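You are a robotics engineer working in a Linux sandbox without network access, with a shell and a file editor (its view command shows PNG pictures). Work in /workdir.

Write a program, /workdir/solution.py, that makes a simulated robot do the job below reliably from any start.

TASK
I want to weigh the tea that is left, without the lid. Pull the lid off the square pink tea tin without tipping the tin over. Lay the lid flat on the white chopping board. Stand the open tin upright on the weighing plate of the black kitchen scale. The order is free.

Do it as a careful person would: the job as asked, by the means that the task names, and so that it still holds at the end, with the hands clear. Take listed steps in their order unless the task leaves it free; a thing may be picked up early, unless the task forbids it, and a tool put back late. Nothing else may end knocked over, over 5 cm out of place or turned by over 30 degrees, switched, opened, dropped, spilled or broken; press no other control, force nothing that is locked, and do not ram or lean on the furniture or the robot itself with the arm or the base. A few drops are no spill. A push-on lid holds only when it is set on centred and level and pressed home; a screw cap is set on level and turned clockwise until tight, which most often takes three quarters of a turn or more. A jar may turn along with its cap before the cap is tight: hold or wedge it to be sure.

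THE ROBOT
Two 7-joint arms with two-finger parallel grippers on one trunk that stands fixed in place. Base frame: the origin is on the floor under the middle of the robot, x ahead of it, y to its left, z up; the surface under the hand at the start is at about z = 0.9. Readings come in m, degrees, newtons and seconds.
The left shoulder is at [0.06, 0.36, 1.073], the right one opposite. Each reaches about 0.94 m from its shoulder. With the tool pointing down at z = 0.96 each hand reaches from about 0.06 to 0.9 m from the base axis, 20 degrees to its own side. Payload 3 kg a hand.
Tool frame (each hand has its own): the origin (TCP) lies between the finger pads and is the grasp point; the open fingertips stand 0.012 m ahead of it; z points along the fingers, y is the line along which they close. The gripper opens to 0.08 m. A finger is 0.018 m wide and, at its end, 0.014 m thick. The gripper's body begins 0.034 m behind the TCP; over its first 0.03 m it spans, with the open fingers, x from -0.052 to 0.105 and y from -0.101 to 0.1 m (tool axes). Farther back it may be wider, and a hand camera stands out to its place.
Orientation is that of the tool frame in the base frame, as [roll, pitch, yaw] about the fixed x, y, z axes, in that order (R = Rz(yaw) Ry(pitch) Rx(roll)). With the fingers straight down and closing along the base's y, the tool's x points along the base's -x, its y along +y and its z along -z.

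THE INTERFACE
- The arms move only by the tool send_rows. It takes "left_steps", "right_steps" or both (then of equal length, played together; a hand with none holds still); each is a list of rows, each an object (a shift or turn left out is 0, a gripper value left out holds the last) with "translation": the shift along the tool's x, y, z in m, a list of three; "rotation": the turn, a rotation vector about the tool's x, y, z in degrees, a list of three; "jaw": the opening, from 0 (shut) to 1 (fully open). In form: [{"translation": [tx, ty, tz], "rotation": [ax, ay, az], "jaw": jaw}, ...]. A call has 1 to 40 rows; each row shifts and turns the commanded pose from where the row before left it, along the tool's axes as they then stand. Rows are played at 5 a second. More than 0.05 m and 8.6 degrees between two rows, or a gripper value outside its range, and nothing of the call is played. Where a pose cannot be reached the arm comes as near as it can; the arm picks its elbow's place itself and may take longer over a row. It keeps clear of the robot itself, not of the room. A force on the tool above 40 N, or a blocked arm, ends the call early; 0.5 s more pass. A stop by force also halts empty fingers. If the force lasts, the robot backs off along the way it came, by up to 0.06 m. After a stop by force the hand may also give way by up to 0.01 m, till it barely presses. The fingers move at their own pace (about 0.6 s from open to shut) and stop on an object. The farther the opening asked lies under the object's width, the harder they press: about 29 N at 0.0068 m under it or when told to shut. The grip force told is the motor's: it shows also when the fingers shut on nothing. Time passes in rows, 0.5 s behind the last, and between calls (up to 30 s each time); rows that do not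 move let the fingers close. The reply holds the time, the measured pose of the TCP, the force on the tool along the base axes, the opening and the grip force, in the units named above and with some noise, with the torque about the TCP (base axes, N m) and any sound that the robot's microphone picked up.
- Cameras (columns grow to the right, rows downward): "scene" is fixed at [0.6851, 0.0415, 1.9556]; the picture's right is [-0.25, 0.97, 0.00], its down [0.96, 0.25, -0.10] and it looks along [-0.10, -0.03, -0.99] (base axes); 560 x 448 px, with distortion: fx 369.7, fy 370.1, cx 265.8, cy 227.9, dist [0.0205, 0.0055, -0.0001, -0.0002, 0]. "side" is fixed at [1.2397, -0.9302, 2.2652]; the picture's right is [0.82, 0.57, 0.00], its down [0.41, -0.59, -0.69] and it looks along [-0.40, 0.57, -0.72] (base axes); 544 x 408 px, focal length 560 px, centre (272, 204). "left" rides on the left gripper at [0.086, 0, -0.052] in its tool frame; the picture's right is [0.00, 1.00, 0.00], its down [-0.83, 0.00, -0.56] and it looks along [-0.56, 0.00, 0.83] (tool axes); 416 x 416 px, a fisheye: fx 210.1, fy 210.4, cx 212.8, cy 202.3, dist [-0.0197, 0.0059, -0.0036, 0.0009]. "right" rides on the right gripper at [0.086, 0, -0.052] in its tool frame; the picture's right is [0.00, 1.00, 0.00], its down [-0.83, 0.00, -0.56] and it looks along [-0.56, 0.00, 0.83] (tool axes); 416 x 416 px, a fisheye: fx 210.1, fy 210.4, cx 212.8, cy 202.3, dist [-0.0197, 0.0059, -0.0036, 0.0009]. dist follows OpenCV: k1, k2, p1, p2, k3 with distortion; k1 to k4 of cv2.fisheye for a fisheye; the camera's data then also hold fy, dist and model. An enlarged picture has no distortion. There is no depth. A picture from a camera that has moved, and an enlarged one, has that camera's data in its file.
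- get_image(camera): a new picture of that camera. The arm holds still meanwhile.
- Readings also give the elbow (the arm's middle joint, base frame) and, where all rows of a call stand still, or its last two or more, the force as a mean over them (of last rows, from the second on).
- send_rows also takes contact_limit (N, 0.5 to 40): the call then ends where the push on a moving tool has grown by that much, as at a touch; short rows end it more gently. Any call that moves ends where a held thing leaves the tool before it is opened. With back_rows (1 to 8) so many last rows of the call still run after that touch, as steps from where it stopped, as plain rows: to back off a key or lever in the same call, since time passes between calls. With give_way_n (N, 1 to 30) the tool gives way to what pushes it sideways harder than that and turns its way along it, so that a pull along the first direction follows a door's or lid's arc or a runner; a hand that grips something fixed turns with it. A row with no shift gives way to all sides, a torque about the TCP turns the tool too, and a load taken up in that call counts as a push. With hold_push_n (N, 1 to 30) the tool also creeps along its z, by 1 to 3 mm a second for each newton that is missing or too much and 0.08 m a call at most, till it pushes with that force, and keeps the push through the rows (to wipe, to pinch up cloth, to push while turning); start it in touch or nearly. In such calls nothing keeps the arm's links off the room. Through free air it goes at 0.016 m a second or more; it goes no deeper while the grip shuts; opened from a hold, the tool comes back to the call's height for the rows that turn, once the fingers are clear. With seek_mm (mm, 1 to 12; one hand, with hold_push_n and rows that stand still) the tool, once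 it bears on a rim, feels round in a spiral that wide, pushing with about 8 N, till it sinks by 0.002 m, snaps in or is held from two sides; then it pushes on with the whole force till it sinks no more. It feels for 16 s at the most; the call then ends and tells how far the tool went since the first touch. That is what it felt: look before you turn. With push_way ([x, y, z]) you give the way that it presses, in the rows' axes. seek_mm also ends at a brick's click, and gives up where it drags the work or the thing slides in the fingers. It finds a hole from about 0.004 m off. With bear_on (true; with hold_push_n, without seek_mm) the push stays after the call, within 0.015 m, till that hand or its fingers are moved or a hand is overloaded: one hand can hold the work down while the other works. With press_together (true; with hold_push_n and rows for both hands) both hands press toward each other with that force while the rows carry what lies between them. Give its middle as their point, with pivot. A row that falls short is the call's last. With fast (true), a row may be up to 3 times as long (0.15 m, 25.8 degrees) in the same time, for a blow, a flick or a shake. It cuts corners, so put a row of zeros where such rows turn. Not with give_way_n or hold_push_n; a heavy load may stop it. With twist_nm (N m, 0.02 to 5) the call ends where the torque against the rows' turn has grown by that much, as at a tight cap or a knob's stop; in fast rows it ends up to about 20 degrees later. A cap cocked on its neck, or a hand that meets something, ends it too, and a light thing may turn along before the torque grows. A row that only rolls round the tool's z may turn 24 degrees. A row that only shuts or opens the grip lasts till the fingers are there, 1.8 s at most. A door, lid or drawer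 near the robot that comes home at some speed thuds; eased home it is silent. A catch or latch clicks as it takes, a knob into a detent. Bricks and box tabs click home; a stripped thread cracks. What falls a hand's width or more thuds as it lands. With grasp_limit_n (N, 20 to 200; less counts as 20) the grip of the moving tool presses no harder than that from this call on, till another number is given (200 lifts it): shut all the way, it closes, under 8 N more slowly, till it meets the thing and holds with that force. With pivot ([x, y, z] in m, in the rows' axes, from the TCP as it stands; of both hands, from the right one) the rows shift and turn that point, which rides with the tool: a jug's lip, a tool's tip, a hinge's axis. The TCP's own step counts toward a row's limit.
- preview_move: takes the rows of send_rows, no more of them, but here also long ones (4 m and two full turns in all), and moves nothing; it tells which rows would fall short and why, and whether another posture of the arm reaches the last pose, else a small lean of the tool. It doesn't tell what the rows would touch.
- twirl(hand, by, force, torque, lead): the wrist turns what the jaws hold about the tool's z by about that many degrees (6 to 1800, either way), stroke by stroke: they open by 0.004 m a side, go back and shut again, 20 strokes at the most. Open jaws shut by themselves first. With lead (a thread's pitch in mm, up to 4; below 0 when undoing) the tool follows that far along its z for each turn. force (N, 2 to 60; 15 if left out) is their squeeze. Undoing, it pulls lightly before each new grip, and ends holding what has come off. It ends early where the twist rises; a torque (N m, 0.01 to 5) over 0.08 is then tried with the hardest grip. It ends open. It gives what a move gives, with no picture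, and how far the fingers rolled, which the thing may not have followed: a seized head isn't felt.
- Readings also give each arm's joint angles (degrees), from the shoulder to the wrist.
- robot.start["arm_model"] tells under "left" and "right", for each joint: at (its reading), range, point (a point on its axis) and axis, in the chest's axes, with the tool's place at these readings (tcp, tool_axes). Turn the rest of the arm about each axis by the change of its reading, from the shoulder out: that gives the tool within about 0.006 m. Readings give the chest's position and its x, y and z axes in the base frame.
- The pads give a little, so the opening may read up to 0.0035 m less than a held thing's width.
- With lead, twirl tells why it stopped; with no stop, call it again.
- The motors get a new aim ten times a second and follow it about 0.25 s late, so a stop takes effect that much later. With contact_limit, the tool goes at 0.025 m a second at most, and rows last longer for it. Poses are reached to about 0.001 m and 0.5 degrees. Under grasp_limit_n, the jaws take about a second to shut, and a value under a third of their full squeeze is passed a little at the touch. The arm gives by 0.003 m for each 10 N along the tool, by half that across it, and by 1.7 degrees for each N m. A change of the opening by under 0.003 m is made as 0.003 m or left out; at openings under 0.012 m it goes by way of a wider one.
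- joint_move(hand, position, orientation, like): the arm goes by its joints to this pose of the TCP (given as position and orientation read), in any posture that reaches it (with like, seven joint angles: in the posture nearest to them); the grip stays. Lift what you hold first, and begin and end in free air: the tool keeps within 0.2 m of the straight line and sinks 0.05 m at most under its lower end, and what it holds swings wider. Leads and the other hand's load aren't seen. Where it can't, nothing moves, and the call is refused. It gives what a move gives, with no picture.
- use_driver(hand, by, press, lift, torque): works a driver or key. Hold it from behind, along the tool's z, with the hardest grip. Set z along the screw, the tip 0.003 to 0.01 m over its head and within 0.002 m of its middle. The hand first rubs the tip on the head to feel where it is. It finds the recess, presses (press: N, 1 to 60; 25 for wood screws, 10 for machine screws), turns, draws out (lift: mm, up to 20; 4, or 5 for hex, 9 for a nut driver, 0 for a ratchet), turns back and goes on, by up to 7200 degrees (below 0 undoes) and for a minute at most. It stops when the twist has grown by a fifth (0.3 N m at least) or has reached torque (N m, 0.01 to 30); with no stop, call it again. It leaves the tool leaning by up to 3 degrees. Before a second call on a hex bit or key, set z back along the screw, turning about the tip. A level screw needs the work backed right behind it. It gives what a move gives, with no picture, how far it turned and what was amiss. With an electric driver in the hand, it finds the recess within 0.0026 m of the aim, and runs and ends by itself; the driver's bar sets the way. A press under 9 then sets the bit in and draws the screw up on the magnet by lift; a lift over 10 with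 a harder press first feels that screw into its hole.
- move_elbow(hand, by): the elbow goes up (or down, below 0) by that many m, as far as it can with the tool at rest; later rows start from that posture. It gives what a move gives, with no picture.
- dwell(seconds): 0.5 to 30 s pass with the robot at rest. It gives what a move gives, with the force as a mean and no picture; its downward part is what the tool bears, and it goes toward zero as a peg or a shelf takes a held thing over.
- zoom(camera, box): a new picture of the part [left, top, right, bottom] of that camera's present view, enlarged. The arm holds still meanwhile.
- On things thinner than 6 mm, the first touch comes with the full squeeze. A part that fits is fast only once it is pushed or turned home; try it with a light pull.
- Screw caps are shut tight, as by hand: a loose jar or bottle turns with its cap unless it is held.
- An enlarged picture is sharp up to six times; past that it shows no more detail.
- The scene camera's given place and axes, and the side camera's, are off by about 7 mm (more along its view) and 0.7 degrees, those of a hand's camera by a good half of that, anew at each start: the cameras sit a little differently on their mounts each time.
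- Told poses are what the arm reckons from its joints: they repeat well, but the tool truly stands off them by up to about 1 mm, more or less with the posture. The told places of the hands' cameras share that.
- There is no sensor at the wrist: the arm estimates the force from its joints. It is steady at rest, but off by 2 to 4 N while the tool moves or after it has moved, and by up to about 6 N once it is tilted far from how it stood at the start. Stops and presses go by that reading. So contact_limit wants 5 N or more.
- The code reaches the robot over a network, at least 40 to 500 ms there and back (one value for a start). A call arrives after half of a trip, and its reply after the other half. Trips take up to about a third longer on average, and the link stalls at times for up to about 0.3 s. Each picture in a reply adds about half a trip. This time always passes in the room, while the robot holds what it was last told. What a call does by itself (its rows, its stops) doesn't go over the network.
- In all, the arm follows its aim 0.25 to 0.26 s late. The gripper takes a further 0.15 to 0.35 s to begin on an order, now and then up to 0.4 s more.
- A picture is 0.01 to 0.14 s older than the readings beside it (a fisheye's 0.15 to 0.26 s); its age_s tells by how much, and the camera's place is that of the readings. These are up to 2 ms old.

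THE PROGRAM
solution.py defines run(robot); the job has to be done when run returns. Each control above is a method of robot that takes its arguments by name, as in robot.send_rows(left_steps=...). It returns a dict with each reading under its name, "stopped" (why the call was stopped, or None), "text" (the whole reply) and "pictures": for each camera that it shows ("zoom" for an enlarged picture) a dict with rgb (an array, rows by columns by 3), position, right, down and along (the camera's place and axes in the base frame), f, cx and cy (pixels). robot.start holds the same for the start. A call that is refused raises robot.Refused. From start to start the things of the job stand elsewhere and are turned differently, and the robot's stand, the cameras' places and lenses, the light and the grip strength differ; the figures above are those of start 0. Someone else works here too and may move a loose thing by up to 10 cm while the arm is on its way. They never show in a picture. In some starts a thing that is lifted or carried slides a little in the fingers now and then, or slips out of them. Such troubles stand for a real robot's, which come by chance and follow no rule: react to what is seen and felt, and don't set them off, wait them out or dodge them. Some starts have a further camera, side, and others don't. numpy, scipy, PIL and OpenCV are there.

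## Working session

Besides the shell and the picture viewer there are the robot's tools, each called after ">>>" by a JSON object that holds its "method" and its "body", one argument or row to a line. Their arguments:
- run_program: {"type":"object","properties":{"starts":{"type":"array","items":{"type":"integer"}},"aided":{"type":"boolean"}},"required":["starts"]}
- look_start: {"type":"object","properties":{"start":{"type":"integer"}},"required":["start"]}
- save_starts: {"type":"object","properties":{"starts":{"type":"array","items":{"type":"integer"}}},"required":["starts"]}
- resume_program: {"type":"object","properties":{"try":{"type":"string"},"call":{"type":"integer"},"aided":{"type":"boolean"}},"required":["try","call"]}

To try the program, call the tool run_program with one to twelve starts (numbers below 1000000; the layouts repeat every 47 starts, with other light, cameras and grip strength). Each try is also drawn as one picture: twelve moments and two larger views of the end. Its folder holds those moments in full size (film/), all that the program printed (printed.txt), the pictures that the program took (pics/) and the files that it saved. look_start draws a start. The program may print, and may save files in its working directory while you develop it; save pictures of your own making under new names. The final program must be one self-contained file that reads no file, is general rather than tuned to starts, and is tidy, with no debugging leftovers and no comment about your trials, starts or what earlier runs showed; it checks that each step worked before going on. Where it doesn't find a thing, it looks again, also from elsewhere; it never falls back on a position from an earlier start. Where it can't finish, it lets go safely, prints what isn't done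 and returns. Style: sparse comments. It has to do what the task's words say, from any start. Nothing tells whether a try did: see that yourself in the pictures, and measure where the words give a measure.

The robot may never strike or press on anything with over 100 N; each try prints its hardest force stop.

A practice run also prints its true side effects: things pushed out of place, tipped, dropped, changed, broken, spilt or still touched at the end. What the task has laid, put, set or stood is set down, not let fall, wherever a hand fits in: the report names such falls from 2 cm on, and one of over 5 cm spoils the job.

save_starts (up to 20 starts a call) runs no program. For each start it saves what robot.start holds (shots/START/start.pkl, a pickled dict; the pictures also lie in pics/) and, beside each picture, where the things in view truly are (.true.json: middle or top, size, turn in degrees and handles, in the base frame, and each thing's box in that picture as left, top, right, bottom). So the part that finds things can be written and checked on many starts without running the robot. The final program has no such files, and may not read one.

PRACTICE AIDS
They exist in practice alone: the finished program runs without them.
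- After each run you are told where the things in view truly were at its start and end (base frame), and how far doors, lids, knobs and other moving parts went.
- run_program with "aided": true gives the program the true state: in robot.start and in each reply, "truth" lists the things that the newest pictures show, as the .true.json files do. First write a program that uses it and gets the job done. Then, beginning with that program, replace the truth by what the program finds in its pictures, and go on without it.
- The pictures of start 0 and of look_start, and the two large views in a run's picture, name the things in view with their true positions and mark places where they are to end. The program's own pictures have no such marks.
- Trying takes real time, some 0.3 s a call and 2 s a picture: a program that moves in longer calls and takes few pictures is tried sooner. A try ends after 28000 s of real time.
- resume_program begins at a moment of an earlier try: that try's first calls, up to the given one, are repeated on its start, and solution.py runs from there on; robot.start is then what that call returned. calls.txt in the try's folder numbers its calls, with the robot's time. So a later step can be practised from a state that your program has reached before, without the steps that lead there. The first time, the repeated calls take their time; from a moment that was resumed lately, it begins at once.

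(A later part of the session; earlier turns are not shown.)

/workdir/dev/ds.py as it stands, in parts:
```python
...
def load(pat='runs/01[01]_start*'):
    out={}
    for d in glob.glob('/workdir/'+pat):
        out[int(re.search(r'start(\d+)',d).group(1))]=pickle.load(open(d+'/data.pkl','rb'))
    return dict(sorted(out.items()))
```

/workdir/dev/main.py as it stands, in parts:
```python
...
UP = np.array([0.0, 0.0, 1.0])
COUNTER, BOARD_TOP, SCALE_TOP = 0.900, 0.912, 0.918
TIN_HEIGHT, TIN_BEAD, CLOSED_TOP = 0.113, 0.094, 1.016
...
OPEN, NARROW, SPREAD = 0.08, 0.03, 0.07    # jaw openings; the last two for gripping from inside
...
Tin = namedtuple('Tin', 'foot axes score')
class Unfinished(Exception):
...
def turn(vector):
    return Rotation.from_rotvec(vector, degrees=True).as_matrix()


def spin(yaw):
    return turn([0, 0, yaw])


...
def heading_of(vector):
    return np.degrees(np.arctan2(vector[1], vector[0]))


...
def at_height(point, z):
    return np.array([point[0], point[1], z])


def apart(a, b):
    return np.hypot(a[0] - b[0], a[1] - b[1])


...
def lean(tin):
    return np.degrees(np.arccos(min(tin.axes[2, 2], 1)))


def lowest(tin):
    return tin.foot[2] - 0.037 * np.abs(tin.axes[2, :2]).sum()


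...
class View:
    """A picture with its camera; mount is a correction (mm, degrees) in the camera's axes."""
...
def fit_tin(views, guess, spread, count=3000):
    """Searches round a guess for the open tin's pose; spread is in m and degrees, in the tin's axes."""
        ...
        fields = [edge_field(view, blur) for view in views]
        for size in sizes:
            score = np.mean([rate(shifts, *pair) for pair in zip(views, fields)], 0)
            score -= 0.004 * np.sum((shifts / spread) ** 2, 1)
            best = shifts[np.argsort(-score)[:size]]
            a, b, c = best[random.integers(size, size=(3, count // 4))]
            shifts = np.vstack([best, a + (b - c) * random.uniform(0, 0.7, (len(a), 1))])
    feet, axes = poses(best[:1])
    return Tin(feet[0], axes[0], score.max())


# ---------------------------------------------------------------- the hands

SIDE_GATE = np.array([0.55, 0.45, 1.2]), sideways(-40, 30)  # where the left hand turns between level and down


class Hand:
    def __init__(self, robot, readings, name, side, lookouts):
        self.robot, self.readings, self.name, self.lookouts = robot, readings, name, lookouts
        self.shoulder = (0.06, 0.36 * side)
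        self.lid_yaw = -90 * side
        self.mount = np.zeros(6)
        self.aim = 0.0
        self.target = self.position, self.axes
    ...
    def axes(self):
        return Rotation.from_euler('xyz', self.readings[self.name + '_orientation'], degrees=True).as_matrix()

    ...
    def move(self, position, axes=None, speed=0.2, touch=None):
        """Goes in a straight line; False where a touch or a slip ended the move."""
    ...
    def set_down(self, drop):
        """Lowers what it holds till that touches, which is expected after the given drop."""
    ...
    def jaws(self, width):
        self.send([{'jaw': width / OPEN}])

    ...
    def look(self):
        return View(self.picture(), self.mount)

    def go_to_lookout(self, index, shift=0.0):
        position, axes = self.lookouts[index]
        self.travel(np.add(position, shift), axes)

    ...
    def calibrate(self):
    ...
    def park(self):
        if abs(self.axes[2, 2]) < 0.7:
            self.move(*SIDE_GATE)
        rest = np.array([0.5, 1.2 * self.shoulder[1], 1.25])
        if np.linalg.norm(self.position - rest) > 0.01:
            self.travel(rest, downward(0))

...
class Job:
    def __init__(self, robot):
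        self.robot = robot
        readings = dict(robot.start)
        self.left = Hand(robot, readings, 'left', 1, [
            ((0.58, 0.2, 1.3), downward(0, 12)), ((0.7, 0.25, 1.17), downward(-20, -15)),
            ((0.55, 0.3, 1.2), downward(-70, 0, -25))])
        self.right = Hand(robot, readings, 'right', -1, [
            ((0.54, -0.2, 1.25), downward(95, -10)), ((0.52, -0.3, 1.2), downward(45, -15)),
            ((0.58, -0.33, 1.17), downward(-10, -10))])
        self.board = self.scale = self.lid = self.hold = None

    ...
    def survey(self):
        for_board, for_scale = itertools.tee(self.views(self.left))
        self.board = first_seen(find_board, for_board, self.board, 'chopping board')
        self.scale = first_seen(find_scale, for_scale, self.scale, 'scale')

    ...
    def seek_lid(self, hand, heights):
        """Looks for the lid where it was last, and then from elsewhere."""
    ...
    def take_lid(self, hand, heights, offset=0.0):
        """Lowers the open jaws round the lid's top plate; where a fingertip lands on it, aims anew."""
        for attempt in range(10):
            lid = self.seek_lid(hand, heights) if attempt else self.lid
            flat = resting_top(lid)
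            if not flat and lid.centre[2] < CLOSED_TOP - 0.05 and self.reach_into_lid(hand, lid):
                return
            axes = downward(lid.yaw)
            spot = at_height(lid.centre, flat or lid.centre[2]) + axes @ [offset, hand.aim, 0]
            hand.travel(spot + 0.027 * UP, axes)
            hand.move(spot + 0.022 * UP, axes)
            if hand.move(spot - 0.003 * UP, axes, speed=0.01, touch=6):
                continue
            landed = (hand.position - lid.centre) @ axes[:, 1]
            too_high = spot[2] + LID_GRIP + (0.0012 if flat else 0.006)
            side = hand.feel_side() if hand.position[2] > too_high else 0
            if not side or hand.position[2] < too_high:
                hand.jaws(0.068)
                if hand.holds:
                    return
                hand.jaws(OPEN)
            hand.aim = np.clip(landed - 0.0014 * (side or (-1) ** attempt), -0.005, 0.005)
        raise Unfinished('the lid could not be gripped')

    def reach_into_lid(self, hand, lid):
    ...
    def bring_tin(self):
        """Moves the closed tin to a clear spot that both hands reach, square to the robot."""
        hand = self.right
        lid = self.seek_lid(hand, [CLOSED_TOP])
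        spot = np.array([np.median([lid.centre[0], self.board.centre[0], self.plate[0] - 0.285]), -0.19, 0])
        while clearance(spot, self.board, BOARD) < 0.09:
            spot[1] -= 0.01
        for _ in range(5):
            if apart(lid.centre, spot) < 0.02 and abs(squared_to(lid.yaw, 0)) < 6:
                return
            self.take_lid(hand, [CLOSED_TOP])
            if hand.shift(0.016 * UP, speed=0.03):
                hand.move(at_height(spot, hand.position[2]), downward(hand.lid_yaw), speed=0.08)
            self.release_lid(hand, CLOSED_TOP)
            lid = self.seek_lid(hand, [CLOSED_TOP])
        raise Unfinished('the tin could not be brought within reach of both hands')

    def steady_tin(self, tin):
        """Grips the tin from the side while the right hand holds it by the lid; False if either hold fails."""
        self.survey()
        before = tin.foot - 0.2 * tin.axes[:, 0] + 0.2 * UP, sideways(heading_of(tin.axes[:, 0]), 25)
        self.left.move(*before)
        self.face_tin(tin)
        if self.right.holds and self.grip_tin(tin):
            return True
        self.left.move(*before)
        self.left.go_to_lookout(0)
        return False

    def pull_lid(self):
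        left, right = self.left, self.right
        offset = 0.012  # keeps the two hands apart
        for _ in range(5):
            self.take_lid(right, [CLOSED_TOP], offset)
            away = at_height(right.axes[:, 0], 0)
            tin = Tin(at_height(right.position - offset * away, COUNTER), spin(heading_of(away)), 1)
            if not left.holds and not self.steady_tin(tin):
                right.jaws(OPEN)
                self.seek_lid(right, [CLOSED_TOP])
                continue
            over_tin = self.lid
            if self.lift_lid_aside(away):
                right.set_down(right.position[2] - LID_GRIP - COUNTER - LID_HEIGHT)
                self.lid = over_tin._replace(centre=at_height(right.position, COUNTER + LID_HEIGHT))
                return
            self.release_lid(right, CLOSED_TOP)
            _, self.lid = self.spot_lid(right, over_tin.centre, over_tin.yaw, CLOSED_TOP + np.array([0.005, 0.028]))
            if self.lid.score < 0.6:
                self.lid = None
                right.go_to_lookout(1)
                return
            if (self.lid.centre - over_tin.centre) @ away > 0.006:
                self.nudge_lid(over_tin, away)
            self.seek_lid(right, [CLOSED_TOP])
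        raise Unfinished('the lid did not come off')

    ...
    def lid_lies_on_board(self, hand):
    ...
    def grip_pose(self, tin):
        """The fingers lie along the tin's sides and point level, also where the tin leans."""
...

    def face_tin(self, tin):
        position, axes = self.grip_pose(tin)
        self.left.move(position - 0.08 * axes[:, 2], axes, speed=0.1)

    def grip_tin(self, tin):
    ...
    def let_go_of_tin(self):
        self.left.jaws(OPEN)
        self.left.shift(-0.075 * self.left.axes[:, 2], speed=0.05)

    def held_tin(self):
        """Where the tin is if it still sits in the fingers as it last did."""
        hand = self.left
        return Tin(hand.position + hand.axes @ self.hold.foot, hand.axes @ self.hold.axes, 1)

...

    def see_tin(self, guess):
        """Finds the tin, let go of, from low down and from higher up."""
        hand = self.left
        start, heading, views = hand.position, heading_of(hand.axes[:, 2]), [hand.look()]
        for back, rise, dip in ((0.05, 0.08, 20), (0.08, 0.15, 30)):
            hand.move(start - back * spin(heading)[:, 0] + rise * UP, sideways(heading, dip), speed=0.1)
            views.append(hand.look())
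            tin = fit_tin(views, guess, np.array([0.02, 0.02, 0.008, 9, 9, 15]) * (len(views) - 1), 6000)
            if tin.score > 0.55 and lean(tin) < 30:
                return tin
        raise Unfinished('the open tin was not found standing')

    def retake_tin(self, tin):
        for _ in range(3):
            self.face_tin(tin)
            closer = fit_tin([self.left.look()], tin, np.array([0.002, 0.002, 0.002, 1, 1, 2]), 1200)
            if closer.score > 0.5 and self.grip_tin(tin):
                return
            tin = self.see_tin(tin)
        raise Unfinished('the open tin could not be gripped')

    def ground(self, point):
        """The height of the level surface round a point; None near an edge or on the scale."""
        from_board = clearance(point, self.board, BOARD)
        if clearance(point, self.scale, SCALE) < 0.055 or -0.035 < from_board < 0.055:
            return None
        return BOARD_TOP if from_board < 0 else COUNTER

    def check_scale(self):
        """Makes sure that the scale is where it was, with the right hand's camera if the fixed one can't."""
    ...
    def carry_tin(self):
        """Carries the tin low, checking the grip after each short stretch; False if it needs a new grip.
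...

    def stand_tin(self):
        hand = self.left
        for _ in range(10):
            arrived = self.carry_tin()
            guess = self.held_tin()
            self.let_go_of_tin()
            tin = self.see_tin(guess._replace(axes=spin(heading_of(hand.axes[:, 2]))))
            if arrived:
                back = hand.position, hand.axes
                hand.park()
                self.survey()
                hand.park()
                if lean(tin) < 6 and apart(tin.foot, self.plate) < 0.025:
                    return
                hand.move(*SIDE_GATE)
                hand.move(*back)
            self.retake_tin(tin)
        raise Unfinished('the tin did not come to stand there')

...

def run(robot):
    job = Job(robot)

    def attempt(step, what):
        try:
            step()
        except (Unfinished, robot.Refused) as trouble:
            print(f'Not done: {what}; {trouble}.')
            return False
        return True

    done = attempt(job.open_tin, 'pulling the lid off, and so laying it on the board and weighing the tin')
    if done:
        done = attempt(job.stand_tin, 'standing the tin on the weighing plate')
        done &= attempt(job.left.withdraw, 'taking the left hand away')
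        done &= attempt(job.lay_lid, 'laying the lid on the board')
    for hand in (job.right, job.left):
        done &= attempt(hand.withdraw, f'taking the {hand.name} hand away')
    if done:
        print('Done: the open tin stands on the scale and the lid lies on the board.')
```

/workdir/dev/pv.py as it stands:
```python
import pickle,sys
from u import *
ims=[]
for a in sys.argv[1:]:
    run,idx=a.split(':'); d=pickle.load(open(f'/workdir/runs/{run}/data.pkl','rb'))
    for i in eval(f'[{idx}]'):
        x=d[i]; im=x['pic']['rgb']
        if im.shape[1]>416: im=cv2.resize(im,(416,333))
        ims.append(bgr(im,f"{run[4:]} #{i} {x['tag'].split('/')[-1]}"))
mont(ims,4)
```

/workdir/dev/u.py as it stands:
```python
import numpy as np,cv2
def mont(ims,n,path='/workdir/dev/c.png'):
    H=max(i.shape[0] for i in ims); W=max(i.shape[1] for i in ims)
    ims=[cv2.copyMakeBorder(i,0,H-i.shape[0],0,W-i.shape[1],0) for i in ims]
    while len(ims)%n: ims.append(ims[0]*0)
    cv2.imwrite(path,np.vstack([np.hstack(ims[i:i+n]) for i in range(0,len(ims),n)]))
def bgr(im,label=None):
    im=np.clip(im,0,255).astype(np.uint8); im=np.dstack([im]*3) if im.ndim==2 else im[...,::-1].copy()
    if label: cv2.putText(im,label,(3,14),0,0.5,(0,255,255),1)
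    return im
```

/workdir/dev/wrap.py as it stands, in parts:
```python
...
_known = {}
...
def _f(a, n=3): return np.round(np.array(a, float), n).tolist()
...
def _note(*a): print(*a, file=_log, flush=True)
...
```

```bash
cd /workdir; awk '$1>170 || /^ /' runs/019_start66/log.txt | awk '/^1[89][0-9]|^2[0-3][0-9]/{p=1} p' | head -70 | cut -c1-220; python3 - <<'E'
import pickle,numpy as np
D=pickle.load(open('/workdir/runs/019_start66/data.pkl','rb'))
for i,x in enumerate(D):
    if 27<=i<=38: print(i,x['t'],x['tag'],x['known'].get('tea tin',{}).get('centre'),x['known'].get('tea tin',{}).get('tilt'),x['known'].get('tea tin',{}).get('turn'), x['known'].get('chopping board',{}).get('centre'))
E
```

```text
180.5 stand_tin/carry_tin l [0.5986, -0.0237, 0.9921] w0.0733 tea tin[-14.2, 0.5, 10.5]t0  
    fit_tin #24 [0.6, -0.033, 0.922] lean1 s0.74 err[-1.0, 0.2, 0.0]
    fit_tin #24 [0.599, -0.035, 0.922] lean1 s0.73 err[-1.5, -0.4, -0.2]
183.2 stand_tin/carry_tin l [0.6073, 0.015, 0.9924] w0.0733 tea tin[-14.4, 0.1, 10.7]t0  
    fit_tin #25 [0.606, 0.006, 0.922] lean2 s0.78 err[-2.9, 0.5, -0.1]
    fit_tin #25 [0.607, 0.006, 0.922] lean1 s0.78 err[-2.3, 0.3, -0.0]
186.1 stand_tin/carry_tin l [0.6156, 0.0543, 0.9934] w0.0733 tea tin[-14.4, -0.1, 10.4]t0  
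    fit_tin #26 [0.618, 0.046, 0.922] lean1 s0.75 err[-1.8, -0.5, -0.2]
    fit_tin #26 [0.618, 0.046, 0.922] lean1 s0.74 err[-1.6, -0.6, -0.3]
189.0 stand_tin/carry_tin l [0.624, 0.0932, 0.9928] w0.0733 tea tin[-13.8, 0.1, 10.5]t0  
    fit_tin #27 [0.628, 0.084, 0.922] lean1 s0.82 err[-0.6, -0.1, -0.9]
    fit_tin #27 [0.629, 0.084, 0.922] lean1 s0.82 err[-0.3, -0.0, -0.7]
191.6 stand_tin/carry_tin l [0.6319, 0.1323, 0.9923] w0.0733 tea tin[-14.3, 0.2, 9.8]t0  
    fit_tin #28 [0.636, 0.124, 0.922] lean1 s0.84 err[-0.6, -0.5, -0.0]
    fit_tin #28 [0.636, 0.124, 0.922] lean1 s0.83 err[-0.4, -0.6, 0.1]
193.7 stand_tin/carry_tin l [0.6318, 0.1323, 0.9982] w0.0733 tea tin[-14.2, 0.1, 9.8]t0  
    fit_tin #29 [0.635, 0.124, 0.928] lean1 s0.84 err[-2.1, -0.6, 0.1]
    fit_tin #29 [0.636, 0.124, 0.928] lean1 s0.81 err[-1.7, -0.7, -0.1]
196.9 stand_tin/carry_tin l [0.6407, 0.1711, 0.9989] w0.0737 tea tin[-30.9, 0.7, 18.2]t0  
    fit_tin #30 [0.651, 0.163, 0.913] lean4 s0.64 err[-1.1, 4.2, 1.1]
    fit_tin #30 [0.653, 0.159, 0.912] lean2 s0.77 err[0.1, 0.8, -0.2]
199.8 stand_tin/carry_tin l [0.6399, 0.1709, 1.0153] w0.0733 tea tin[-47.3, 0.1, 12.1]t0  
    fit_tin #31 [0.648, 0.162, 0.911] lean2 s0.79 err[-0.3, 0.1, -0.8]
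    fit_tin #31 [0.646, 0.164, 0.911] lean2 s0.87 err[-1.1, 1.0, -0.6]
201.9 stand_tin/carry_tin l [0.6399, 0.1709, 1.0153] w0.0733 tea tin[-47.3, 0.2, 12.1]t0 touch 
202.9 stand_tin/let_go_of_tin l J[0.6399, 0.1709, 1.0152] w0.0802 tea tin[-47.2, 0.1, 12.1]t0  
205.4 stand_tin/let_go_of_tin l [0.5959, 0.2322, 1.0149] w0.0802  
207.5 stand_tin/see_tin l [0.5667, 0.2726, 1.0952] w0.0802  
    fit_tin #33 [0.647, 0.16, 0.91] lean0 s0.73 err[0.6, -1.4, -2.0]
211.5 stand_tin/retake_tin/face_tin l [0.5957, 0.2332, 0.9803] w0.0802 tea tin[-12.3, 2.3, 7.2]t0  
    fit_tin #34 [0.646, 0.163, 0.913] lean2 s0.21 err[49.2, -63.7, 0.8]
213.9 stand_tin/retake_tin/see_tin l [0.5674, 0.2742, 1.06] w0.0802  
    fit_tin #36 [0.595, 0.231, 0.912] lean3 s0.61 err[-2.2, 1.8, 0.1]
218.0 stand_tin/retake_tin/face_tin l [0.5491, 0.3041, 0.9828] w0.0802  
    fit_tin #37 [0.597, 0.226, 0.911] lean2 s0.76 err[-0.1, -1.5, -0.6]
222.3 stand_tin/retake_tin/grip_tin l [0.5906, 0.2354, 0.9829] w0.0802 tea tin[-14.9, -1.1, 11.9]t0  
224.0 stand_tin/retake_tin/grip_tin l J[0.5907, 0.2355, 0.9829] w0.0741 tea tin[-14.9, 0.3, 12.3]t0  
    fit_tin #38 [0.596, 0.226, 0.912] lean1 s0.80 err[-0.9, 0.3, 0.1]
    fit_tin #38 [0.596, 0.227, 0.912] lean1 s0.80 err[-0.9, 0.6, 0.4]
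226.3 stand_tin/carry_tin l [0.5914, 0.2351, 0.9928] w0.0741 tea tin[-14.7, -0.1, 12.1]t0  
    fit_tin #39 [0.598, 0.225, 0.922] lean1 s0.80 err[-0.9, -0.5, -0.1]
    fit_tin #39 [0.596, 0.226, 0.922] lean1 s0.79 err[-1.9, 0.2, 0.3]
229.2 stand_tin/carry_tin l [0.6309, 0.2397, 0.9928] w0.0741 tea tin[-13.8, 0.1, 12.0]t1  
    fit_tin #40 [0.636, 0.231, 0.922] lean1 s0.81 err[-1.4, 0.4, -0.5]
    fit_tin #40 [0.636, 0.23, 0.922] lean1 s0.79 err[-1.2, -0.4, -1.0]
231.4 stand_tin/carry_tin l [0.6307, 0.2397, 0.9989] w0.0741 tea tin[-13.9, -0.1, 12.1]t1  
    fit_tin #41 [0.637, 0.23, 0.928] lean0 s0.80 err[-0.7, 0.2, -1.1]
    fit_tin #41 [0.637, 0.23, 0.928] lean1 s0.78 err[-0.8, 0.0, -1.0]
233.9 stand_tin/carry_tin l [0.6544, 0.2402, 0.9988] w0.0741 tea tin[-14.8, 0.1, 11.9]t1  
    fit_tin #42 [0.659, 0.232, 0.928] lean1 s0.80 err[-1.5, 0.6, 0.3]
    fit_tin #42 [0.659, 0.232, 0.928] lean2 s0.77 err[-1.9, 0.7, 0.6]
    find_scale #43 [0.824, 0.238, 0.918] yaw4.0 s0.96 err[-16.0, -12.0, 0.0]
    fit_tin #44 [0.659, 0.231, 0.928] lean1 s0.81 err[-1.5, 0.5, -0.0]
    fit_tin #44 [0.659, 0.231, 0.928] lean1 s0.79 err[-1.4, 0.4, 0.2]
237.4 stand_tin/carry_tin l [0.6844, 0.2425, 0.9987] w0.0741 tea tin[-14.7, -0.1, 11.4]t1  
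    fit_tin #45 [0.69, 0.232, 0.927] lean1 s0.80 err[-0.9, -1.3, -0.5]
    fit_tin #45 [0.689, 0.232, 0.928] lean2 s0.79 err[-1.3, -1.2, -0.1]
239.6 stand_tin/carry_tin l [0.7138, 0.2447, 0.9995] w0.0741 tea tin[-14.5, -0.1, 12.0]t1  
    fit_tin #46 [0.719, 0.234, 0.929] lean2 s0.83 err[-1.2, -1.1, -0.1]
    fit_tin #46 [0.72, 0.235, 0.929] lean1 s0.78 err[-1.2, -0.1, 0.3]
242.0 stand_tin/carry_tin l [0.7435, 0.2467, 1.0002] w0.0741 tea tin[-14.2, 0.1, 12.2]t1  
    fit_tin #47 [0.749, 0.237, 0.929] lean2 s0.82 err[-1.4, -0.2, -0.6]
    fit_tin #47 [0.748, 0.237, 0.929] lean2 s0.79 err[-1.7, -0.3, -0.8]
244.5 stand_tin/carry_tin l [0.7733, 0.2488, 0.9998] w0.0741 tea tin[-13.9, 0.3, 12.3]t1  
    fit_tin #48 [0.781, 0.239, 0.929] lean1 s0.84 err[-0.6, -0.5, -1.0]
    fit_tin #48 [0.78, 0.239, 0.929] lean1 s0.81 err[-0.9, -0.2, -1.0]
247.1 stand_tin/carry_tin l [0.8031, 0.2509, 0.999] w0.0741 tea tin[-14.0, -0.1, 11.9]t1  
    fit_tin #49 [0.809, 0.242, 0.928] lean2 s0.83 err[-1.2, -0.6, -0.5]
    fit_tin #49 [0.81, 0.241, 0.928] lean2 s0.81 err[-1.1, -1.1, -0.7]
249.5 stand_tin/carry_tin l [0.8324, 0.254, 0.9991] w0.0741 tea tin[-14.1, -0.1, 12.5]t1  
27 189.0 stand_tin/carry_tin/check_hold [0.629, 0.084, 0.979] 0 None [0.59, 0.218, 0.906]
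28 191.6 stand_tin/carry_tin/check_hold [0.637, 0.124, 0.978] 0 None [0.59, 0.218, 0.906]
29 193.7 stand_tin/carry_tin/check_hold [0.638, 0.124, 0.984] 0 None [0.59, 0.218, 0.906]
30 196.9 stand_tin/carry_tin/check_hold [0.651, 0.156, 0.968] 0 None [0.59, 0.218, 0.906]
31 199.8 stand_tin/carry_tin/check_hold [0.647, 0.161, 0.968] 0 None [0.59, 0.218, 0.906]
32 205.4 stand_tin/see_tin [0.647, 0.161, 0.968] 0 None [0.59, 0.218, 0.906]
33 207.5 stand_tin/see_tin [0.647, 0.161, 0.968] 0 None [0.59, 0.218, 0.906]
34 211.5 stand_tin/retake_tin [0.598, 0.226, 0.968] 0 None [0.59, 0.218, 0.906]
35 211.5 stand_tin/retake_tin/see_tin [0.598, 0.226, 0.968] 0 None [0.59, 0.218, 0.906]
36 213.9 stand_tin/retake_tin/see_tin [0.598, 0.226, 0.968] 0 None [0.59, 0.218, 0.906]
37 218.0 stand_tin/retake_tin [0.598, 0.226, 0.968] 0 None [0.59, 0.218, 0.906]
38 224.0 stand_tin/carry_tin/check_hold [0.597, 0.225, 0.968] 0 None [0.59, 0.218, 0.906]
```

```bash
cd /workdir/dev; ls ../runs/019_start66; python3 pv.py 019_start66:31,32,33,34,35,36,37,38; grep -n -E ' (20[0-9]|21[0-4])\.[0-9]' ../runs/019_start66/calls.txt | cut -c1-250 | head -20
```

```text
calls.txt
data.pkl
film
film.png
log.txt
pics
printed.txt
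solution.py
138:138 201.9 s send_rows
139:139 202.9 s send_rows
140:140 205.4 s send_rows
141:141 205.5 s get_image
142:142 207.5 s send_rows
143:143 207.6 s get_image
144:144 211.5 s send_rows
145:145 211.6 s get_image
146:146 211.9 s get_image
147:147 213.9 s send_rows
148:148 214.0 s get_image
```

View /workdir/dev/c.png

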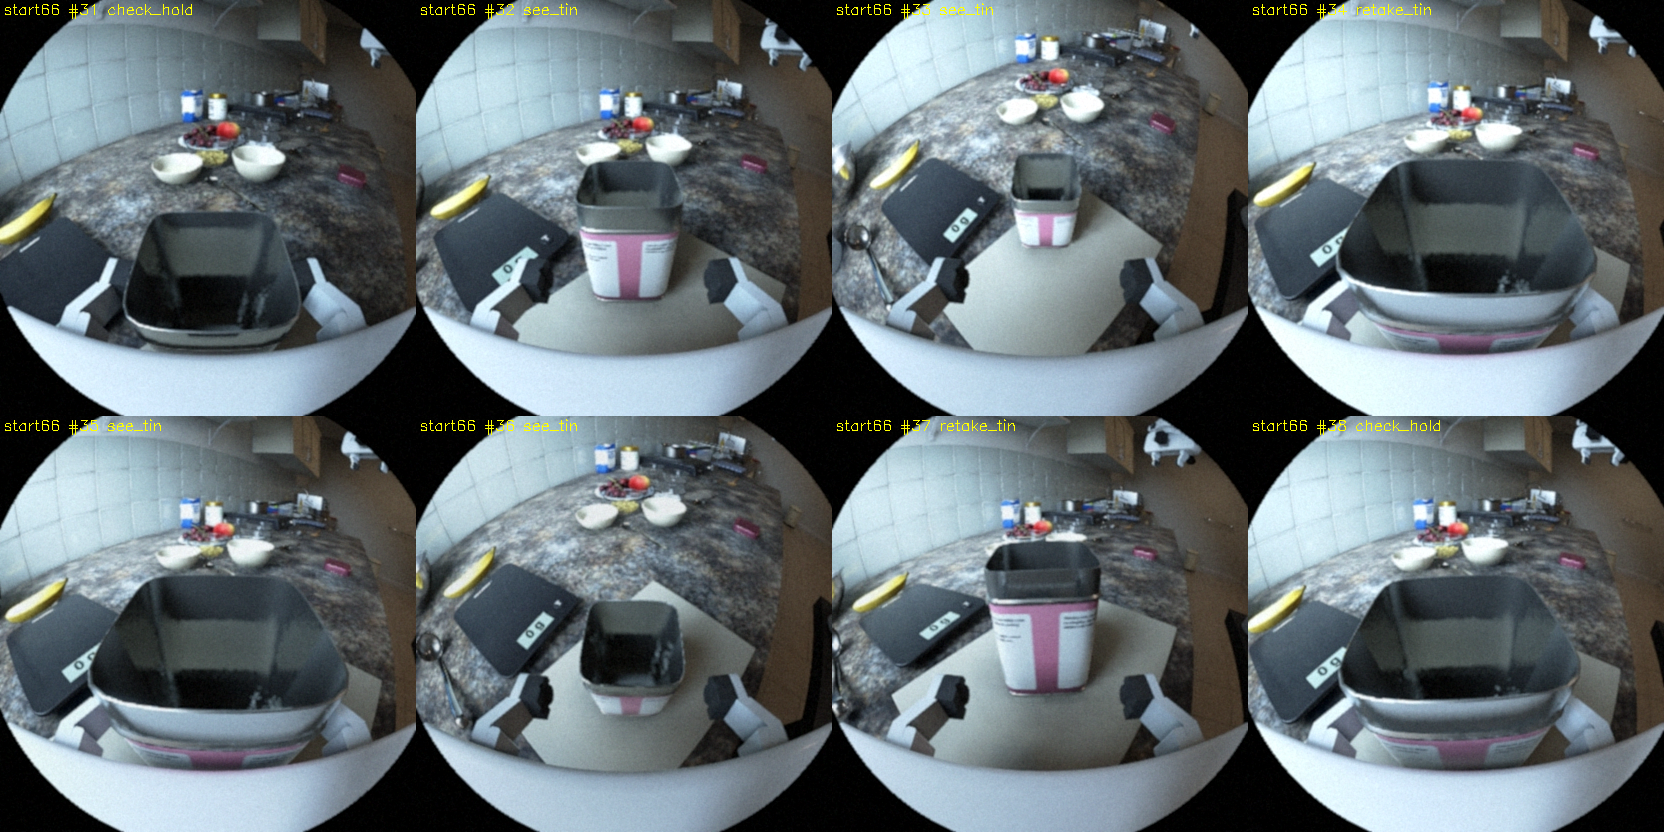

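```bash
cd /workdir/dev; cat > t9.py <<'E'
import glob,pickle,re,sys,time,json
import numpy as np
from main import *
from multiprocessing import Pool
def groups():
    out=[]
    for d in sorted(glob.glob('/workdir/runs/01[35679]_start*')):
        try: D=pickle.load(open(d+'/data.pkl','rb')); L=open(d+'/log.txt').read()
        except Exception: continue
        m=re.search(r'find_mount #\d+ (\[.*?\])',L)
        if not m: continue
        mount=np.array(json.loads(m.group(1)))
        i=0
        while i<len(D):
            if D[i]['tag'].endswith('see_tin'):
                j=i
                while j<len(D) and D[j]['tag'].endswith('see_tin'): j+=1
                out.append((d[-11:],i,[x['pic'] for x in D[i:j]],mount,D[j-1]['known']['tea tin'],D[j] if j<len(D) else None))
                i=j
            else: i+=1
    return out
G=groups()
def one(a):
    g,seed,spread,count=a
    name,i,pics,mount,t,nx=G[g]
    views=[View(p,mount) for p in pics]
    r=np.random.default_rng(seed+g*10); ang=r.uniform(0,6.28); dist=r.uniform(0.06,0.105)
    foot=np.array(t['centre'])-0.0563*UP
    head=heading_of(views[0].axes[:,2])
    guess=Tin(at_height(foot+dist*np.array([np.cos(ang),np.sin(ang),0]),r.choice([0.9,0.912,0.918])),spin(head+r.uniform(-25,25)),1)
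    t0=time.process_time()
    f=fit_tin(views,guess,np.array(spread),count)
    return np.linalg.norm(f.foot-foot),f.score,time.process_time()-t0
if __name__=='__main__':
    print(len(G),[len(g[2]) for g in G], G[0][4])
    with Pool() as P:
        for spread,count in (([0.04,0.04,0.016,18,18,30],6000),([0.06,0.06,0.01,3,3,20],6000),([0.06,0.06,0.01,3,3,20],20000),([0.06,0.06,0.01,5,5,20],40000)):
            R=np.array(P.map(one,[(g,s,spread,count) for g in range(len(G)) for s in range(2)]))
            ok=R[:,0]<0.008
            print(spread,count,'ok',ok.mean().round(2),'score ok min/med',R[ok,1].min().round(2),np.median(R[ok,1]).round(2),'wrong max',R[~ok,1].max().round(2) if (~ok).any() else None,'t',R[:,2].mean().round(1),flush=True)
E
nproc; OMP_NUM_THREADS=1 OPENBLAS_NUM_THREADS=1 timeout 560 python3 t9.py
```

```text
2
42 [2, 2, 2, 2, 2, 2, 2, 2, 2, 2, 2, 2, 2, 2, 2, 2, 2, 2, 2, 2, 2, 2, 2, 2, 2, 2, 2, 2, 2, 2, 2, 2, 2, 2, 2, 2, 2, 2, 2, 2, 2, 2] {'name': 'tea tin', 'centre': [0.629, -0.191, 0.956], 'size': [0.074, 0.074, 0.113], 'yaw': 180.0, 'tilt': 0, 'foot_top_z': [0.9, 1.013]}
[0.04, 0.04, 0.016, 18, 18, 30] 6000 ok 0.71 score ok min/med 0.64 0.79 wrong max 0.68 t 1.6
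[0.06, 0.06, 0.01, 3, 3, 20] 6000 ok 0.82 score ok min/med 0.58 0.8 wrong max 0.62 t 1.5
[0.06, 0.06, 0.01, 3, 3, 20] 20000 ok 0.79 score ok min/med 0.6 0.8 wrong max 0.62 t 5.6
```

```bash
cd /workdir/dev; pkill -f t9.py; cat > t10.py <<'E'
import sys
from t9 import *
def one(a):
    g,seed,spread,count,step=a
    name,i,pics,mount,t,nx=G[g]
    views=[View(p,mount) for p in pics]
    r=np.random.default_rng(seed+g*10); ang=r.uniform(0,6.28); dist=r.uniform(0.06,0.105)
    foot=np.array(t['centre'])-0.0563*UP
    head=heading_of(views[0].axes[:,2])
    guess=Tin(at_height(foot+dist*np.array([np.cos(ang),np.sin(ang),0]),r.choice([0.9,0.912,0.918])),spin(head+r.uniform(-25,25)),1)
    t0=time.process_time()
    fs=[fit_tin(views,guess._replace(foot=at_height(guess.foot+step*spin(b)[:,0],0.909)),np.array(spread),count) for b in range(0,360,45)]
    f=max(fs,key=lambda f:f.score)
    wrong=max([x.score for x in fs if np.linalg.norm(x.foot-foot)>0.012]+[0])
    return np.linalg.norm(f.foot-foot),f.score,time.process_time()-t0,wrong,t['tilt'],g
if __name__=='__main__':
    with Pool() as P:
        for spread,count,step in (([0.025,0.025,0.008,2,2,20],3000,0.075),):
            R=np.array(P.map(one,[(g,0,spread,count,step) for g in range(len(G))]))
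            ok=R[:,0]<0.008
            print(spread,count,'ok',ok.mean().round(2),'score ok min/med',R[ok,1].min().round(2),np.median(R[ok,1]).round(2),'wrong max',np.sort(R[:,3])[-8:].round(2),'t',R[:,2].mean().round(1),flush=True)
            print(R[~ok].round(3))
E
OMP_NUM_THREADS=1 OPENBLAS_NUM_THREADS=1 timeout 560 python3 t10.py
```

```text
[0.025, 0.025, 0.008, 2, 2, 20] 3000 ok 0.83 score ok min/med 0.57 0.8 wrong max [0.47 0.51 0.52 0.54 0.55 0.56 0.57 0.57] t 6.7
[[1.500e-02 5.620e-01 5.917e+00 5.620e-01 0.000e+00 2.200e+01]
 [8.000e-03 6.110e-01 6.121e+00 4.180e-01 0.000e+00 2.400e+01]
 [9.000e-03 6.000e-01 5.821e+00 4.490e-01 0.000e+00 2.700e+01]
 [9.000e-03 5.750e-01 5.899e+00 5.730e-01 0.000e+00 2.800e+01]
 [9.000e-03 5.980e-01 6.088e+00 5.730e-01 0.000e+00 2.900e+01]
 [9.000e-03 5.900e-01 7.911e+00 5.080e-01 0.000e+00 3.000e+01]
 [9.000e-03 5.820e-01 7.463e+00 2.800e-01 0.000e+00 3.100e+01]]
```

```bash
cd /workdir/dev; cat > t11.py <<'E'
from t9 import *
for g in (22,24,27,28,29,30,31): print(g,G[g][0],G[g][1],G[g][4])
# view from the lookout after the tin was stood
for name,i,pics,mount,t,nx in G:
    if nx is None or not nx['tag'].endswith('survey'): continue
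    v=View(nx['pic'],mount); foot=np.array(t['centre'])-0.0563*UP
    tin=fit_tin([View(p,mount) for p in pics],Tin(foot,spin(t['yaw']),1),np.array([0.002,0.002,0.002,1,1,2]),1200)
    a=fit_tin([v],tin,np.array([0.002,0.002,0.002,1,1,2]),1200)
    w=[fit_tin([v],tin._replace(foot=tin.foot+0.05*spin(b)[:,0]),np.array([0.002,0.002,0.002,1,1,2]),1200).score for b in (0,90,180,270)]
    print(name,round(tin.score,2),round(a.score,2),np.round(w,2))
E
OMP_NUM_THREADS=1 timeout 560 python3 t11.py
```

```text
22 016_start66 23 {'name': 'tea tin', 'centre': [0.567, -0.19, 0.956], 'size': [0.074, 0.074, 0.113], 'yaw': 0.0, 'tilt': 0, 'foot_top_z': [0.9, 1.013]}
24 016_start66 31 {'name': 'tea tin', 'centre': [0.566, -0.19, 0.956], 'size': [0.074, 0.074, 0.113], 'yaw': 0.0, 'tilt': 0, 'foot_top_z': [0.9, 1.013]}
27 016_start66 43 {'name': 'tea tin', 'centre': [0.564, -0.19, 0.956], 'size': [0.074, 0.074, 0.113], 'yaw': 1.0, 'tilt': 0, 'foot_top_z': [0.9, 1.013]}
28 016_start66 47 {'name': 'tea tin', 'centre': [0.563, -0.19, 0.956], 'size': [0.074, 0.074, 0.113], 'yaw': 1.0, 'tilt': 0, 'foot_top_z': [0.9, 1.013]}
29 016_start66 51 {'name': 'tea tin', 'centre': [0.562, -0.19, 0.956], 'size': [0.074, 0.074, 0.113], 'yaw': 1.0, 'tilt': 0, 'foot_top_z': [0.9, 1.013]}
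30 016_start66 55 {'name': 'tea tin', 'centre': [0.562, -0.19, 0.956], 'size': [0.074, 0.074, 0.113], 'yaw': 1.0, 'tilt': 0, 'foot_top_z': [0.9, 1.013]}
31 016_start66 59 {'name': 'tea tin', 'centre': [0.562, -0.19, 0.956], 'size': [0.074, 0.074, 0.113], 'yaw': 1.0, 'tilt': 0, 'foot_top_z': [0.9, 1.013]}
013_start11 0.82 0.7 [ 0.11 -0.13  0.26  0.05]
/013_start2 0.78 0.69 [ 0.03 -0.11  0.1  -0.09]
/013_start3 0.82 0.75 [-0.01 -0.08  0.15 -0.08]
/013_start7 0.79 0.73 [ 0.   -0.07  0.19 -0.08]
```

```bash
cd /workdir/dev; cp main.py main_019.py; python3 - <<'E'
s=open('main.py').read()
def rep(a,b):
    global s
    assert s.count(a)==1,(s.count(a),a)
    s=s.replace(a,b)
rep('''    return Tin(feet[0], axes[0], score.max())

''','''    return Tin(feet[0], axes[0], score.max())


def find_tin(views, guess):
    """Searches for the open tin near a guess, where it may lean, and failing that in a ring round it."""
    near, wide = np.array([0.02, 0.02, 0.008, 9, 9, 15]), np.array([0.025, 0.025, 0.008, 2, 2, 20])
    fits = [fit_tin(views, guess, near, 6000)]
    if fits[0].score > 0.68:
        return fits[0]
    for way in range(0, 360, 45):
        foot = at_height(guess.foot + 0.075 * spin(way)[:, 0], BOARD_TOP)
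        fits.append(fit_tin(views, guess._replace(foot=foot), wide))
    return fit_tin(views, max(fits, key=lambda t: t.score), near, 6000)

''')
rep("self.board = self.scale = self.lid = self.hold = None","self.board = self.scale = self.lid = self.tin = self.hold = None")
rep('''            if not side or hand.position[2] < too_high:
                hand.jaws(0.068)
                if hand.holds:
                    return
                hand.jaws(OPEN)
            hand.aim = np.clip(landed - 0.0014 * (side or (-1) ** attempt), -0.005, 0.005)
''','''            if not side or hand.position[2] < too_high:
                hand.jaws(0.068)
            if side or not hand.holds:
                hand.aim = np.clip(landed - 0.0014 * (side or (-1) ** attempt), -0.005, 0.005)
            if hand.holds:
                return
            hand.jaws(OPEN)
''')
rep('''        self.face_tin(tin)
        if self.right.holds and self.grip_tin(tin):''','''        self.face_tin(tin, 0.08)
        if self.right.holds and self.grip_tin(tin):''')
rep('''        for _ in range(5):
            self.take_lid(right, [CLOSED_TOP], offset)
''','''        for _ in range(6):
            if not left.holds:
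                self.bring_tin()
            placed = self.lid.centre
            self.take_lid(right, [CLOSED_TOP], offset)
''')
rep('''            if not left.holds and not self.steady_tin(tin):
                right.jaws(OPEN)
                self.seek_lid(right, [CLOSED_TOP])
                continue
''','''            if not left.holds and (apart(tin.foot, placed) > 0.02 or not self.steady_tin(tin)):
                right.jaws(OPEN)
                continue
''')
rep('''    def face_tin(self, tin):
        position, axes = self.grip_pose(tin)
        self.left.move(position - 0.08 * axes[:, 2], axes, speed=0.1)
''','''    def face_tin(self, tin, back, rise=0):
        """Brings the left hand before the tin; the higher it is, the more it looks down."""
        position, axes = self.grip_pose(tin)
        self.left.move(position - back * axes[:, 2] + rise * UP, axes @ turn([0, -220 * rise, 0]), speed=0.1)
''')
a=s.index('    def see_tin(self, guess):'); b=s.index('    def ground(self, point):')
s=s[:a]+'''    def see_tin(self, guess):
        """Finds the tin, let go of, from low down and from higher up."""
        hand = self.left
        guess, views = guess._replace(axes=spin(heading_of(hand.axes[:, 2]))), [hand.look()]
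        for back, rise in ((0.125, 0.08), (0.155, 0.15)):
            self.face_tin(guess, back, rise)
            views.append(hand.look())
            self.tin = find_tin(views[-2:], guess)
            if self.tin.score > 0.55 and lean(self.tin) < 30:
                return
        raise Unfinished('the open tin was not found standing')

    def tin_is_unmoved(self):
        return fit_tin([self.left.look()], self.tin, np.array([0.002, 0.002, 0.002, 1, 1, 2]), 1200).score > 0.5

    def retake_tin(self):
        """Closes in by short stretches, for as long as the tin is seen in its place."""
        for _ in range(4):
            for back, rise in ((0.125, 0.08), (0.1, 0.04), (0.08, 0), (0.045, 0)):
                self.face_tin(self.tin, back, rise)
                if not self.tin_is_unmoved():
                    break
            else:
                if self.grip_tin(self.tin):
                    return
            self.see_tin(self.tin)
        raise Unfinished('the open tin could not be gripped')

'''+s[b:]
a=s.index('    def stand_tin(self):'); b=s.index('def run(robot):')
s=s[:a]+'''    def tin_stands_on_plate(self):
        """Looks at the tin and the scale from above, and in doubt from the side as well."""
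        def well_placed():
            return lean(self.tin) < 6 and apart(self.tin.foot, self.plate) < 0.025

        hand = self.left
        hand.park()
        hand.go_to_lookout(0)
        unmoved = self.tin_is_unmoved()
        self.survey()
        if unmoved and well_placed():
            return True
        hand.park()
        hand.move(*SIDE_GATE)
        self.see_tin(self.tin)
        return well_placed()

    def stand_tin(self):
        for _ in range(10):
            arrived = self.carry_tin()
            guess = self.held_tin()
            self.let_go_of_tin()
            self.see_tin(guess)
            if arrived and self.tin_stands_on_plate():
                return
            self.retake_tin()
        raise Unfinished('the tin did not come to stand there')

    # -- the whole

    def open_tin(self):
        self.left.calibrate()
        self.survey()
        self.right.calibrate()
        self.pull_lid()

    def check_result(self):
        self.right.park()
        if self.tin_stands_on_plate():
            return
        self.retake_tin()
        self.stand_tin()
        self.left.park()
        self.left.go_to_lookout(0)
        if not self.lid_lies_on_board(self.left):
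            raise Unfinished('the lid is no longer well on the board')


'''+s[b:]
rep('''        done &= attempt(job.lay_lid, 'laying the lid on the board')
''','''        done &= attempt(job.lay_lid, 'laying the lid on the board')
    done = done and attempt(job.check_result, 'keeping the tin on the plate and the lid on the board')
''')
open('main.py','w').write(s)
E
python3 -c "import main"; cat x2.py; cat x1.py | head -40
```

```text
_OFF = {0.522: 0.055, 0.564: 0.042, 0.44: 0.063, 0.526: 0.008}
_shift = Hand.shift
_first = [True]
_run0 = _run
def _run(robot):
    global _off
    x = _known['tea tin']['centre'][0]
    _off = _OFF[min(_OFF, key=lambda k: abs(k - x))]
    _first[0] = True
    _run0(robot)
_move = Hand.move
def _slip(self, position, axes=None, speed=0.2, touch=None):
    if speed == 0.24 and _first[0]:
        _first[0] = False
        way = position - self.position; way /= np.linalg.norm(way)
        self.shift(way * _off, speed=0.1)
        self.jaws(OPEN)
        self.shift(way * 0.03 + 0.001 * UP, speed=0.15)
        self.robot.get_image(camera='scene')
        _note('INJECTED', _off, _known['lid']['centre'], _known['lid']['tilt'], _known['tea tin']['centre'])
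        return False
    return _move(self, position, axes, speed, touch)
Hand.move = _slip

def _run(robot):
    job = Job(robot); R = job.right
    def raw(rows, **k):
        r = robot.send_rows(right_steps=rows, **k); R.readings.update(r); R.target = R.position, R.axes
        print(r['right_position'], r['right_orientation'], [x[:250] for x in r['text'].split('\n') if not x.startswith(('left', 'right', 'chest', 'time'))])
    R.move(np.array([0.75, -0.36, 1.2]), downward(0))
    raw([{'translation': [-0.04, 0, 0]}] * 6 + [{}])
    raw([{'translation': [0.04, 0, 0]}] * 6 + [{}])
    job.prepare(); job.pull_lid()
    R.shift(0.06 * UP); R.move(R.position + [0, -0.04, 0.08], downward(90, 0)); R.move(R.position, downward(90) @ turn([0, -60, 0]))
    R.move(R.position + [0, 0, -0.03], downward(90) @ turn([0, -100, 0]), speed=0.05)
    R.jaws(OPEN); robot.get_image(camera='scene'); R.shift(0.1 * UP)
    print(_known['lid'])
    c = np.array(_known['lid']['centre'])
    R.travel(at_height(c + [0, 0.075, 0], 1.12), downward(90)); R.look()
    R.travel(at_height(c + [0, 0.075, 0], 1.06), downward(90)); R.look()
    for v in R.look_around(): pass
```

```bash
cd /workdir/dev; cat > x4.py <<'E'

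import random
_S = {}
_run0 = _run
def _run(robot):
    _S.clear(); random.seed(int(_known['tea tin']['centre'][0] * 1000))
    _run0(robot)
_check = Job.check_hold
def _forced(self):
    tin = _check(self)
    _S['n'] = _S.get('n', 0) + 1
    if tin and _S['n'] >= 2 and not _S.get('set') and self.ground(tin.foot):
        _S['set'] = True
        self.left.set_down(lowest(tin) - self.ground(tin.foot))
        _note('INJECTED set down')
        return None
    return tin
Job.check_hold = _forced
_retake = Job.retake_tin
def _moved(self):
    if not _S.get('moved'):
        _S['moved'] = True
        d = 0.095 * spin(random.uniform(0, 360))[:, 0]
        _note('INJECTED belief', _f(d))
        self.tin = self.tin._replace(foot=self.tin.foot + d)
    _retake(self)
Job.retake_tin = _moved
_result = Job.check_result
_stands = Job.tin_stands_on_plate
def _res(self):
    _S['end'] = True
    self.tin = self.tin._replace(foot=self.tin.foot + 0.06 * spin(random.uniform(90, 270))[:, 0])
    _result(self)
def _st(self):
    out = _stands(self)
    _note('stands', out)
    if _S.pop('end', False): return False
    return out
Job.check_result = _res; Job.tin_stands_on_plate = _st
E
cat main.py wrap.py x4.py > ../solution.py
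```

```text
(no output)
```

>>> {"method": "run_program", "body": {
  "starts": [95,99,102,104],
  "aided": true
}}

```text
start 95: the program ran to its end; ended at 313 s after 178 calls; force stops 0; side effects: none; picture: runs/020_start95/film.png
truly, at the start (base frame, m): tea tin middle [0.601, -0.33, 0.956], turned 136.0 degrees; lid middle [0.601, -0.33, 1.007], turned 136.0 degrees; chopping board top [0.538, 0.115, 0.912], turned -96.0 degrees; kitchen scale pan top [0.858, 0.151, 0.918], turned -86.0 degrees; chopping board middle [0.538, 0.115, 0.906], turned -96.0 degrees; kitchen scale tare button middle [0.758, 0.089, 0.919], slid to -0.0 (shut 0.0, open 0.002); kitchen scale middle [0.84, 0.15, 0.909], turned -86.0 degrees; spoon middle [0.732, -0.515, 0.909], turned 85.0 degrees
truly, at the end (base frame, m): tea tin middle [0.854, 0.144, 0.974], turned -128.0 degrees; lid middle [0.54, 0.124, 0.921], turned 174.0 degrees; chopping board top [0.538, 0.115, 0.912], turned -96.0 degrees; kitchen scale pan top [0.858, 0.151, 0.918], turned -86.0 degrees; spoon middle [0.732, -0.515, 0.909], turned 85.0 degrees
truly, parts that move: kitchen scale tare button slides from 0 (shut) to 2 (open) mm: -0 at the start, -0 to -0 on the way, -0 at the end
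Done: the open tin stands on the scale and the lid lies on the board.

start 99: the program ran to its end; ended at 394 s after 194 calls; force stops 0; side effects: none; picture: runs/020_start99/film.png
truly, at the start (base frame, m): tea tin middle [0.591, -0.179, 0.956], turned -144.0 degrees; lid middle [0.591, -0.179, 1.007], turned -144.0 degrees; chopping board top [0.515, 0.067, 0.912], turned 86.0 degrees; kitchen scale pan top [0.808, 0.251, 0.918], turned -86.0 degrees; kitchen scale tare button middle [0.708, 0.189, 0.919], slid to -0.0 (shut 0.0, open 0.002); chopping board middle [0.515, 0.067, 0.906], turned 86.0 degrees; kitchen scale middle [0.79, 0.25, 0.909], turned -86.0 degrees; spoon middle [0.682, -0.415, 0.909], turned 85.0 degrees; deep china bowl middle [0.718, -0.162, 0.926], turned -90.0 degrees; glass sugar bowl middle [0.77, -0.288, 0.926], turned -90.0 degrees; ladle middle [0.78, 0.415, 0.93], turned -2.0 degrees; fluted glass bowl middle [0.809, -0.393, 0.928], turned -90.0 degrees; teaspoon middle [0.718, -0.065, 0.907], turned -10.0 degrees
truly, at the end (base frame, m): tea tin middle [0.802, 0.244, 0.974], turned -131.0 degrees; lid middle [0.515, 0.08, 0.921], turned 177.0 degrees; chopping board top [0.515, 0.067, 0.912], turned 86.0 degrees; kitchen scale pan top [0.808, 0.251, 0.918], turned -86.0 degrees; spoon middle [0.682, -0.415, 0.909], turned 85.0 degrees; glass sugar bowl middle [0.77, -0.288, 0.926], turned -90.0 degrees; fluted glass bowl middle [0.809, -0.393, 0.928], turned -90.0 degrees
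truly, parts that move: kitchen scale tare button slides from 0 (shut) to 2 (open) mm: -0 at the start, -0 to -0 on the way, -0 at the end; top counter drawer slides from 0 (shut) to 475 (open) mm: 0 at the start, 0 to 0 on the way, 0 at the end; second counter drawer slides from 0 (shut) to 475 (open) mm: 0 at the start, 0 to 0 on the way, 0 at the end
Done: the open tin stands on the scale and the lid lies on the board.

start 102: the program ran to its end; ended at 452 s after 261 calls; force stops 0; side effects: none; picture: runs/020_start102/film.png
truly, at the start (base frame, m): tea tin middle [0.61, -0.373, 0.956], turned -152.0 degrees; lid middle [0.61, -0.373, 1.007], turned -152.0 degrees; chopping board top [0.609, 0.155, 0.912], turned -71.0 degrees; kitchen scale pan top [0.908, 0.151, 0.918], turned -86.0 degrees; chopping board middle [0.609, 0.155, 0.906], turned -71.0 degrees; kitchen scale tare button middle [0.808, 0.089, 0.919], slid to -0.0 (shut 0.0, open 0.002); kitchen scale middle [0.89, 0.15, 0.909], turned -86.0 degrees; spoon middle [0.782, -0.515, 0.909], turned 85.0 degrees; deep china bowl middle [0.818, -0.262, 0.926], turned -90.0 degrees
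truly, at the end (base frame, m): tea tin middle [0.904, 0.15, 0.974], turned -132.0 degrees; lid middle [0.61, 0.153, 0.921], turned -162.0 degrees; chopping board top [0.609, 0.155, 0.912], turned -71.0 degrees; kitchen scale pan top [0.908, 0.151, 0.918], turned -86.0 degrees
truly, parts that move: kitchen scale tare button slides from 0 (shut) to 2 (open) mm: -0 at the start, -0 to -0 on the way, -0 at the end; top counter drawer slides from 0 (shut) to 475 (open) mm: 0 at the start, 0 to 0 on the way, 0 at the end
Done: the open tin stands on the scale and the lid lies on the board.

start 104: the program ran to its end; ended at 318 s after 203 calls; force stops 0; side effects: none; picture: runs/020_start104/film.png
truly, at the start (base frame, m): tea tin middle [0.545, -0.406, 0.956], turned 47.0 degrees; lid middle [0.545, -0.406, 1.007], turned 47.0 degrees; chopping board top [0.58, 0.07, 0.912], turned -90.0 degrees; kitchen scale pan top [0.858, 0.151, 0.918], turned -86.0 degrees; chopping board middle [0.58, 0.07, 0.906], turned -90.0 degrees; kitchen scale tare button middle [0.758, 0.089, 0.919], slid to -0.0 (shut 0.0, open 0.002); spoon middle [0.732, -0.515, 0.909], turned 85.0 degrees
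truly, at the end (base frame, m): tea tin middle [0.859, 0.148, 0.974], turned 141.0 degrees; lid middle [0.579, 0.08, 0.921], turned 90.0 degrees; chopping board top [0.58, 0.07, 0.912], turned -90.0 degrees; kitchen scale pan top [0.858, 0.151, 0.918], turned -86.0 degrees; spoon middle [0.732, -0.515, 0.909], turned 85.0 degrees
truly, parts that move: kitchen scale tare button slides from 0 (shut) to 2 (open) mm: -0 at the start, -0 to -0 on the way, -0 at the end; top counter drawer slides from 0 (shut) to 475 (open) mm: 0 at the start, 0 to 0 on the way, 0 at the end; second counter drawer slides from 0 (shut) to 475 (open) mm: 0 at the start, 0 to 0 on the way, 0 at the end
Done: the open tin stands on the scale and the lid lies on the board.
```

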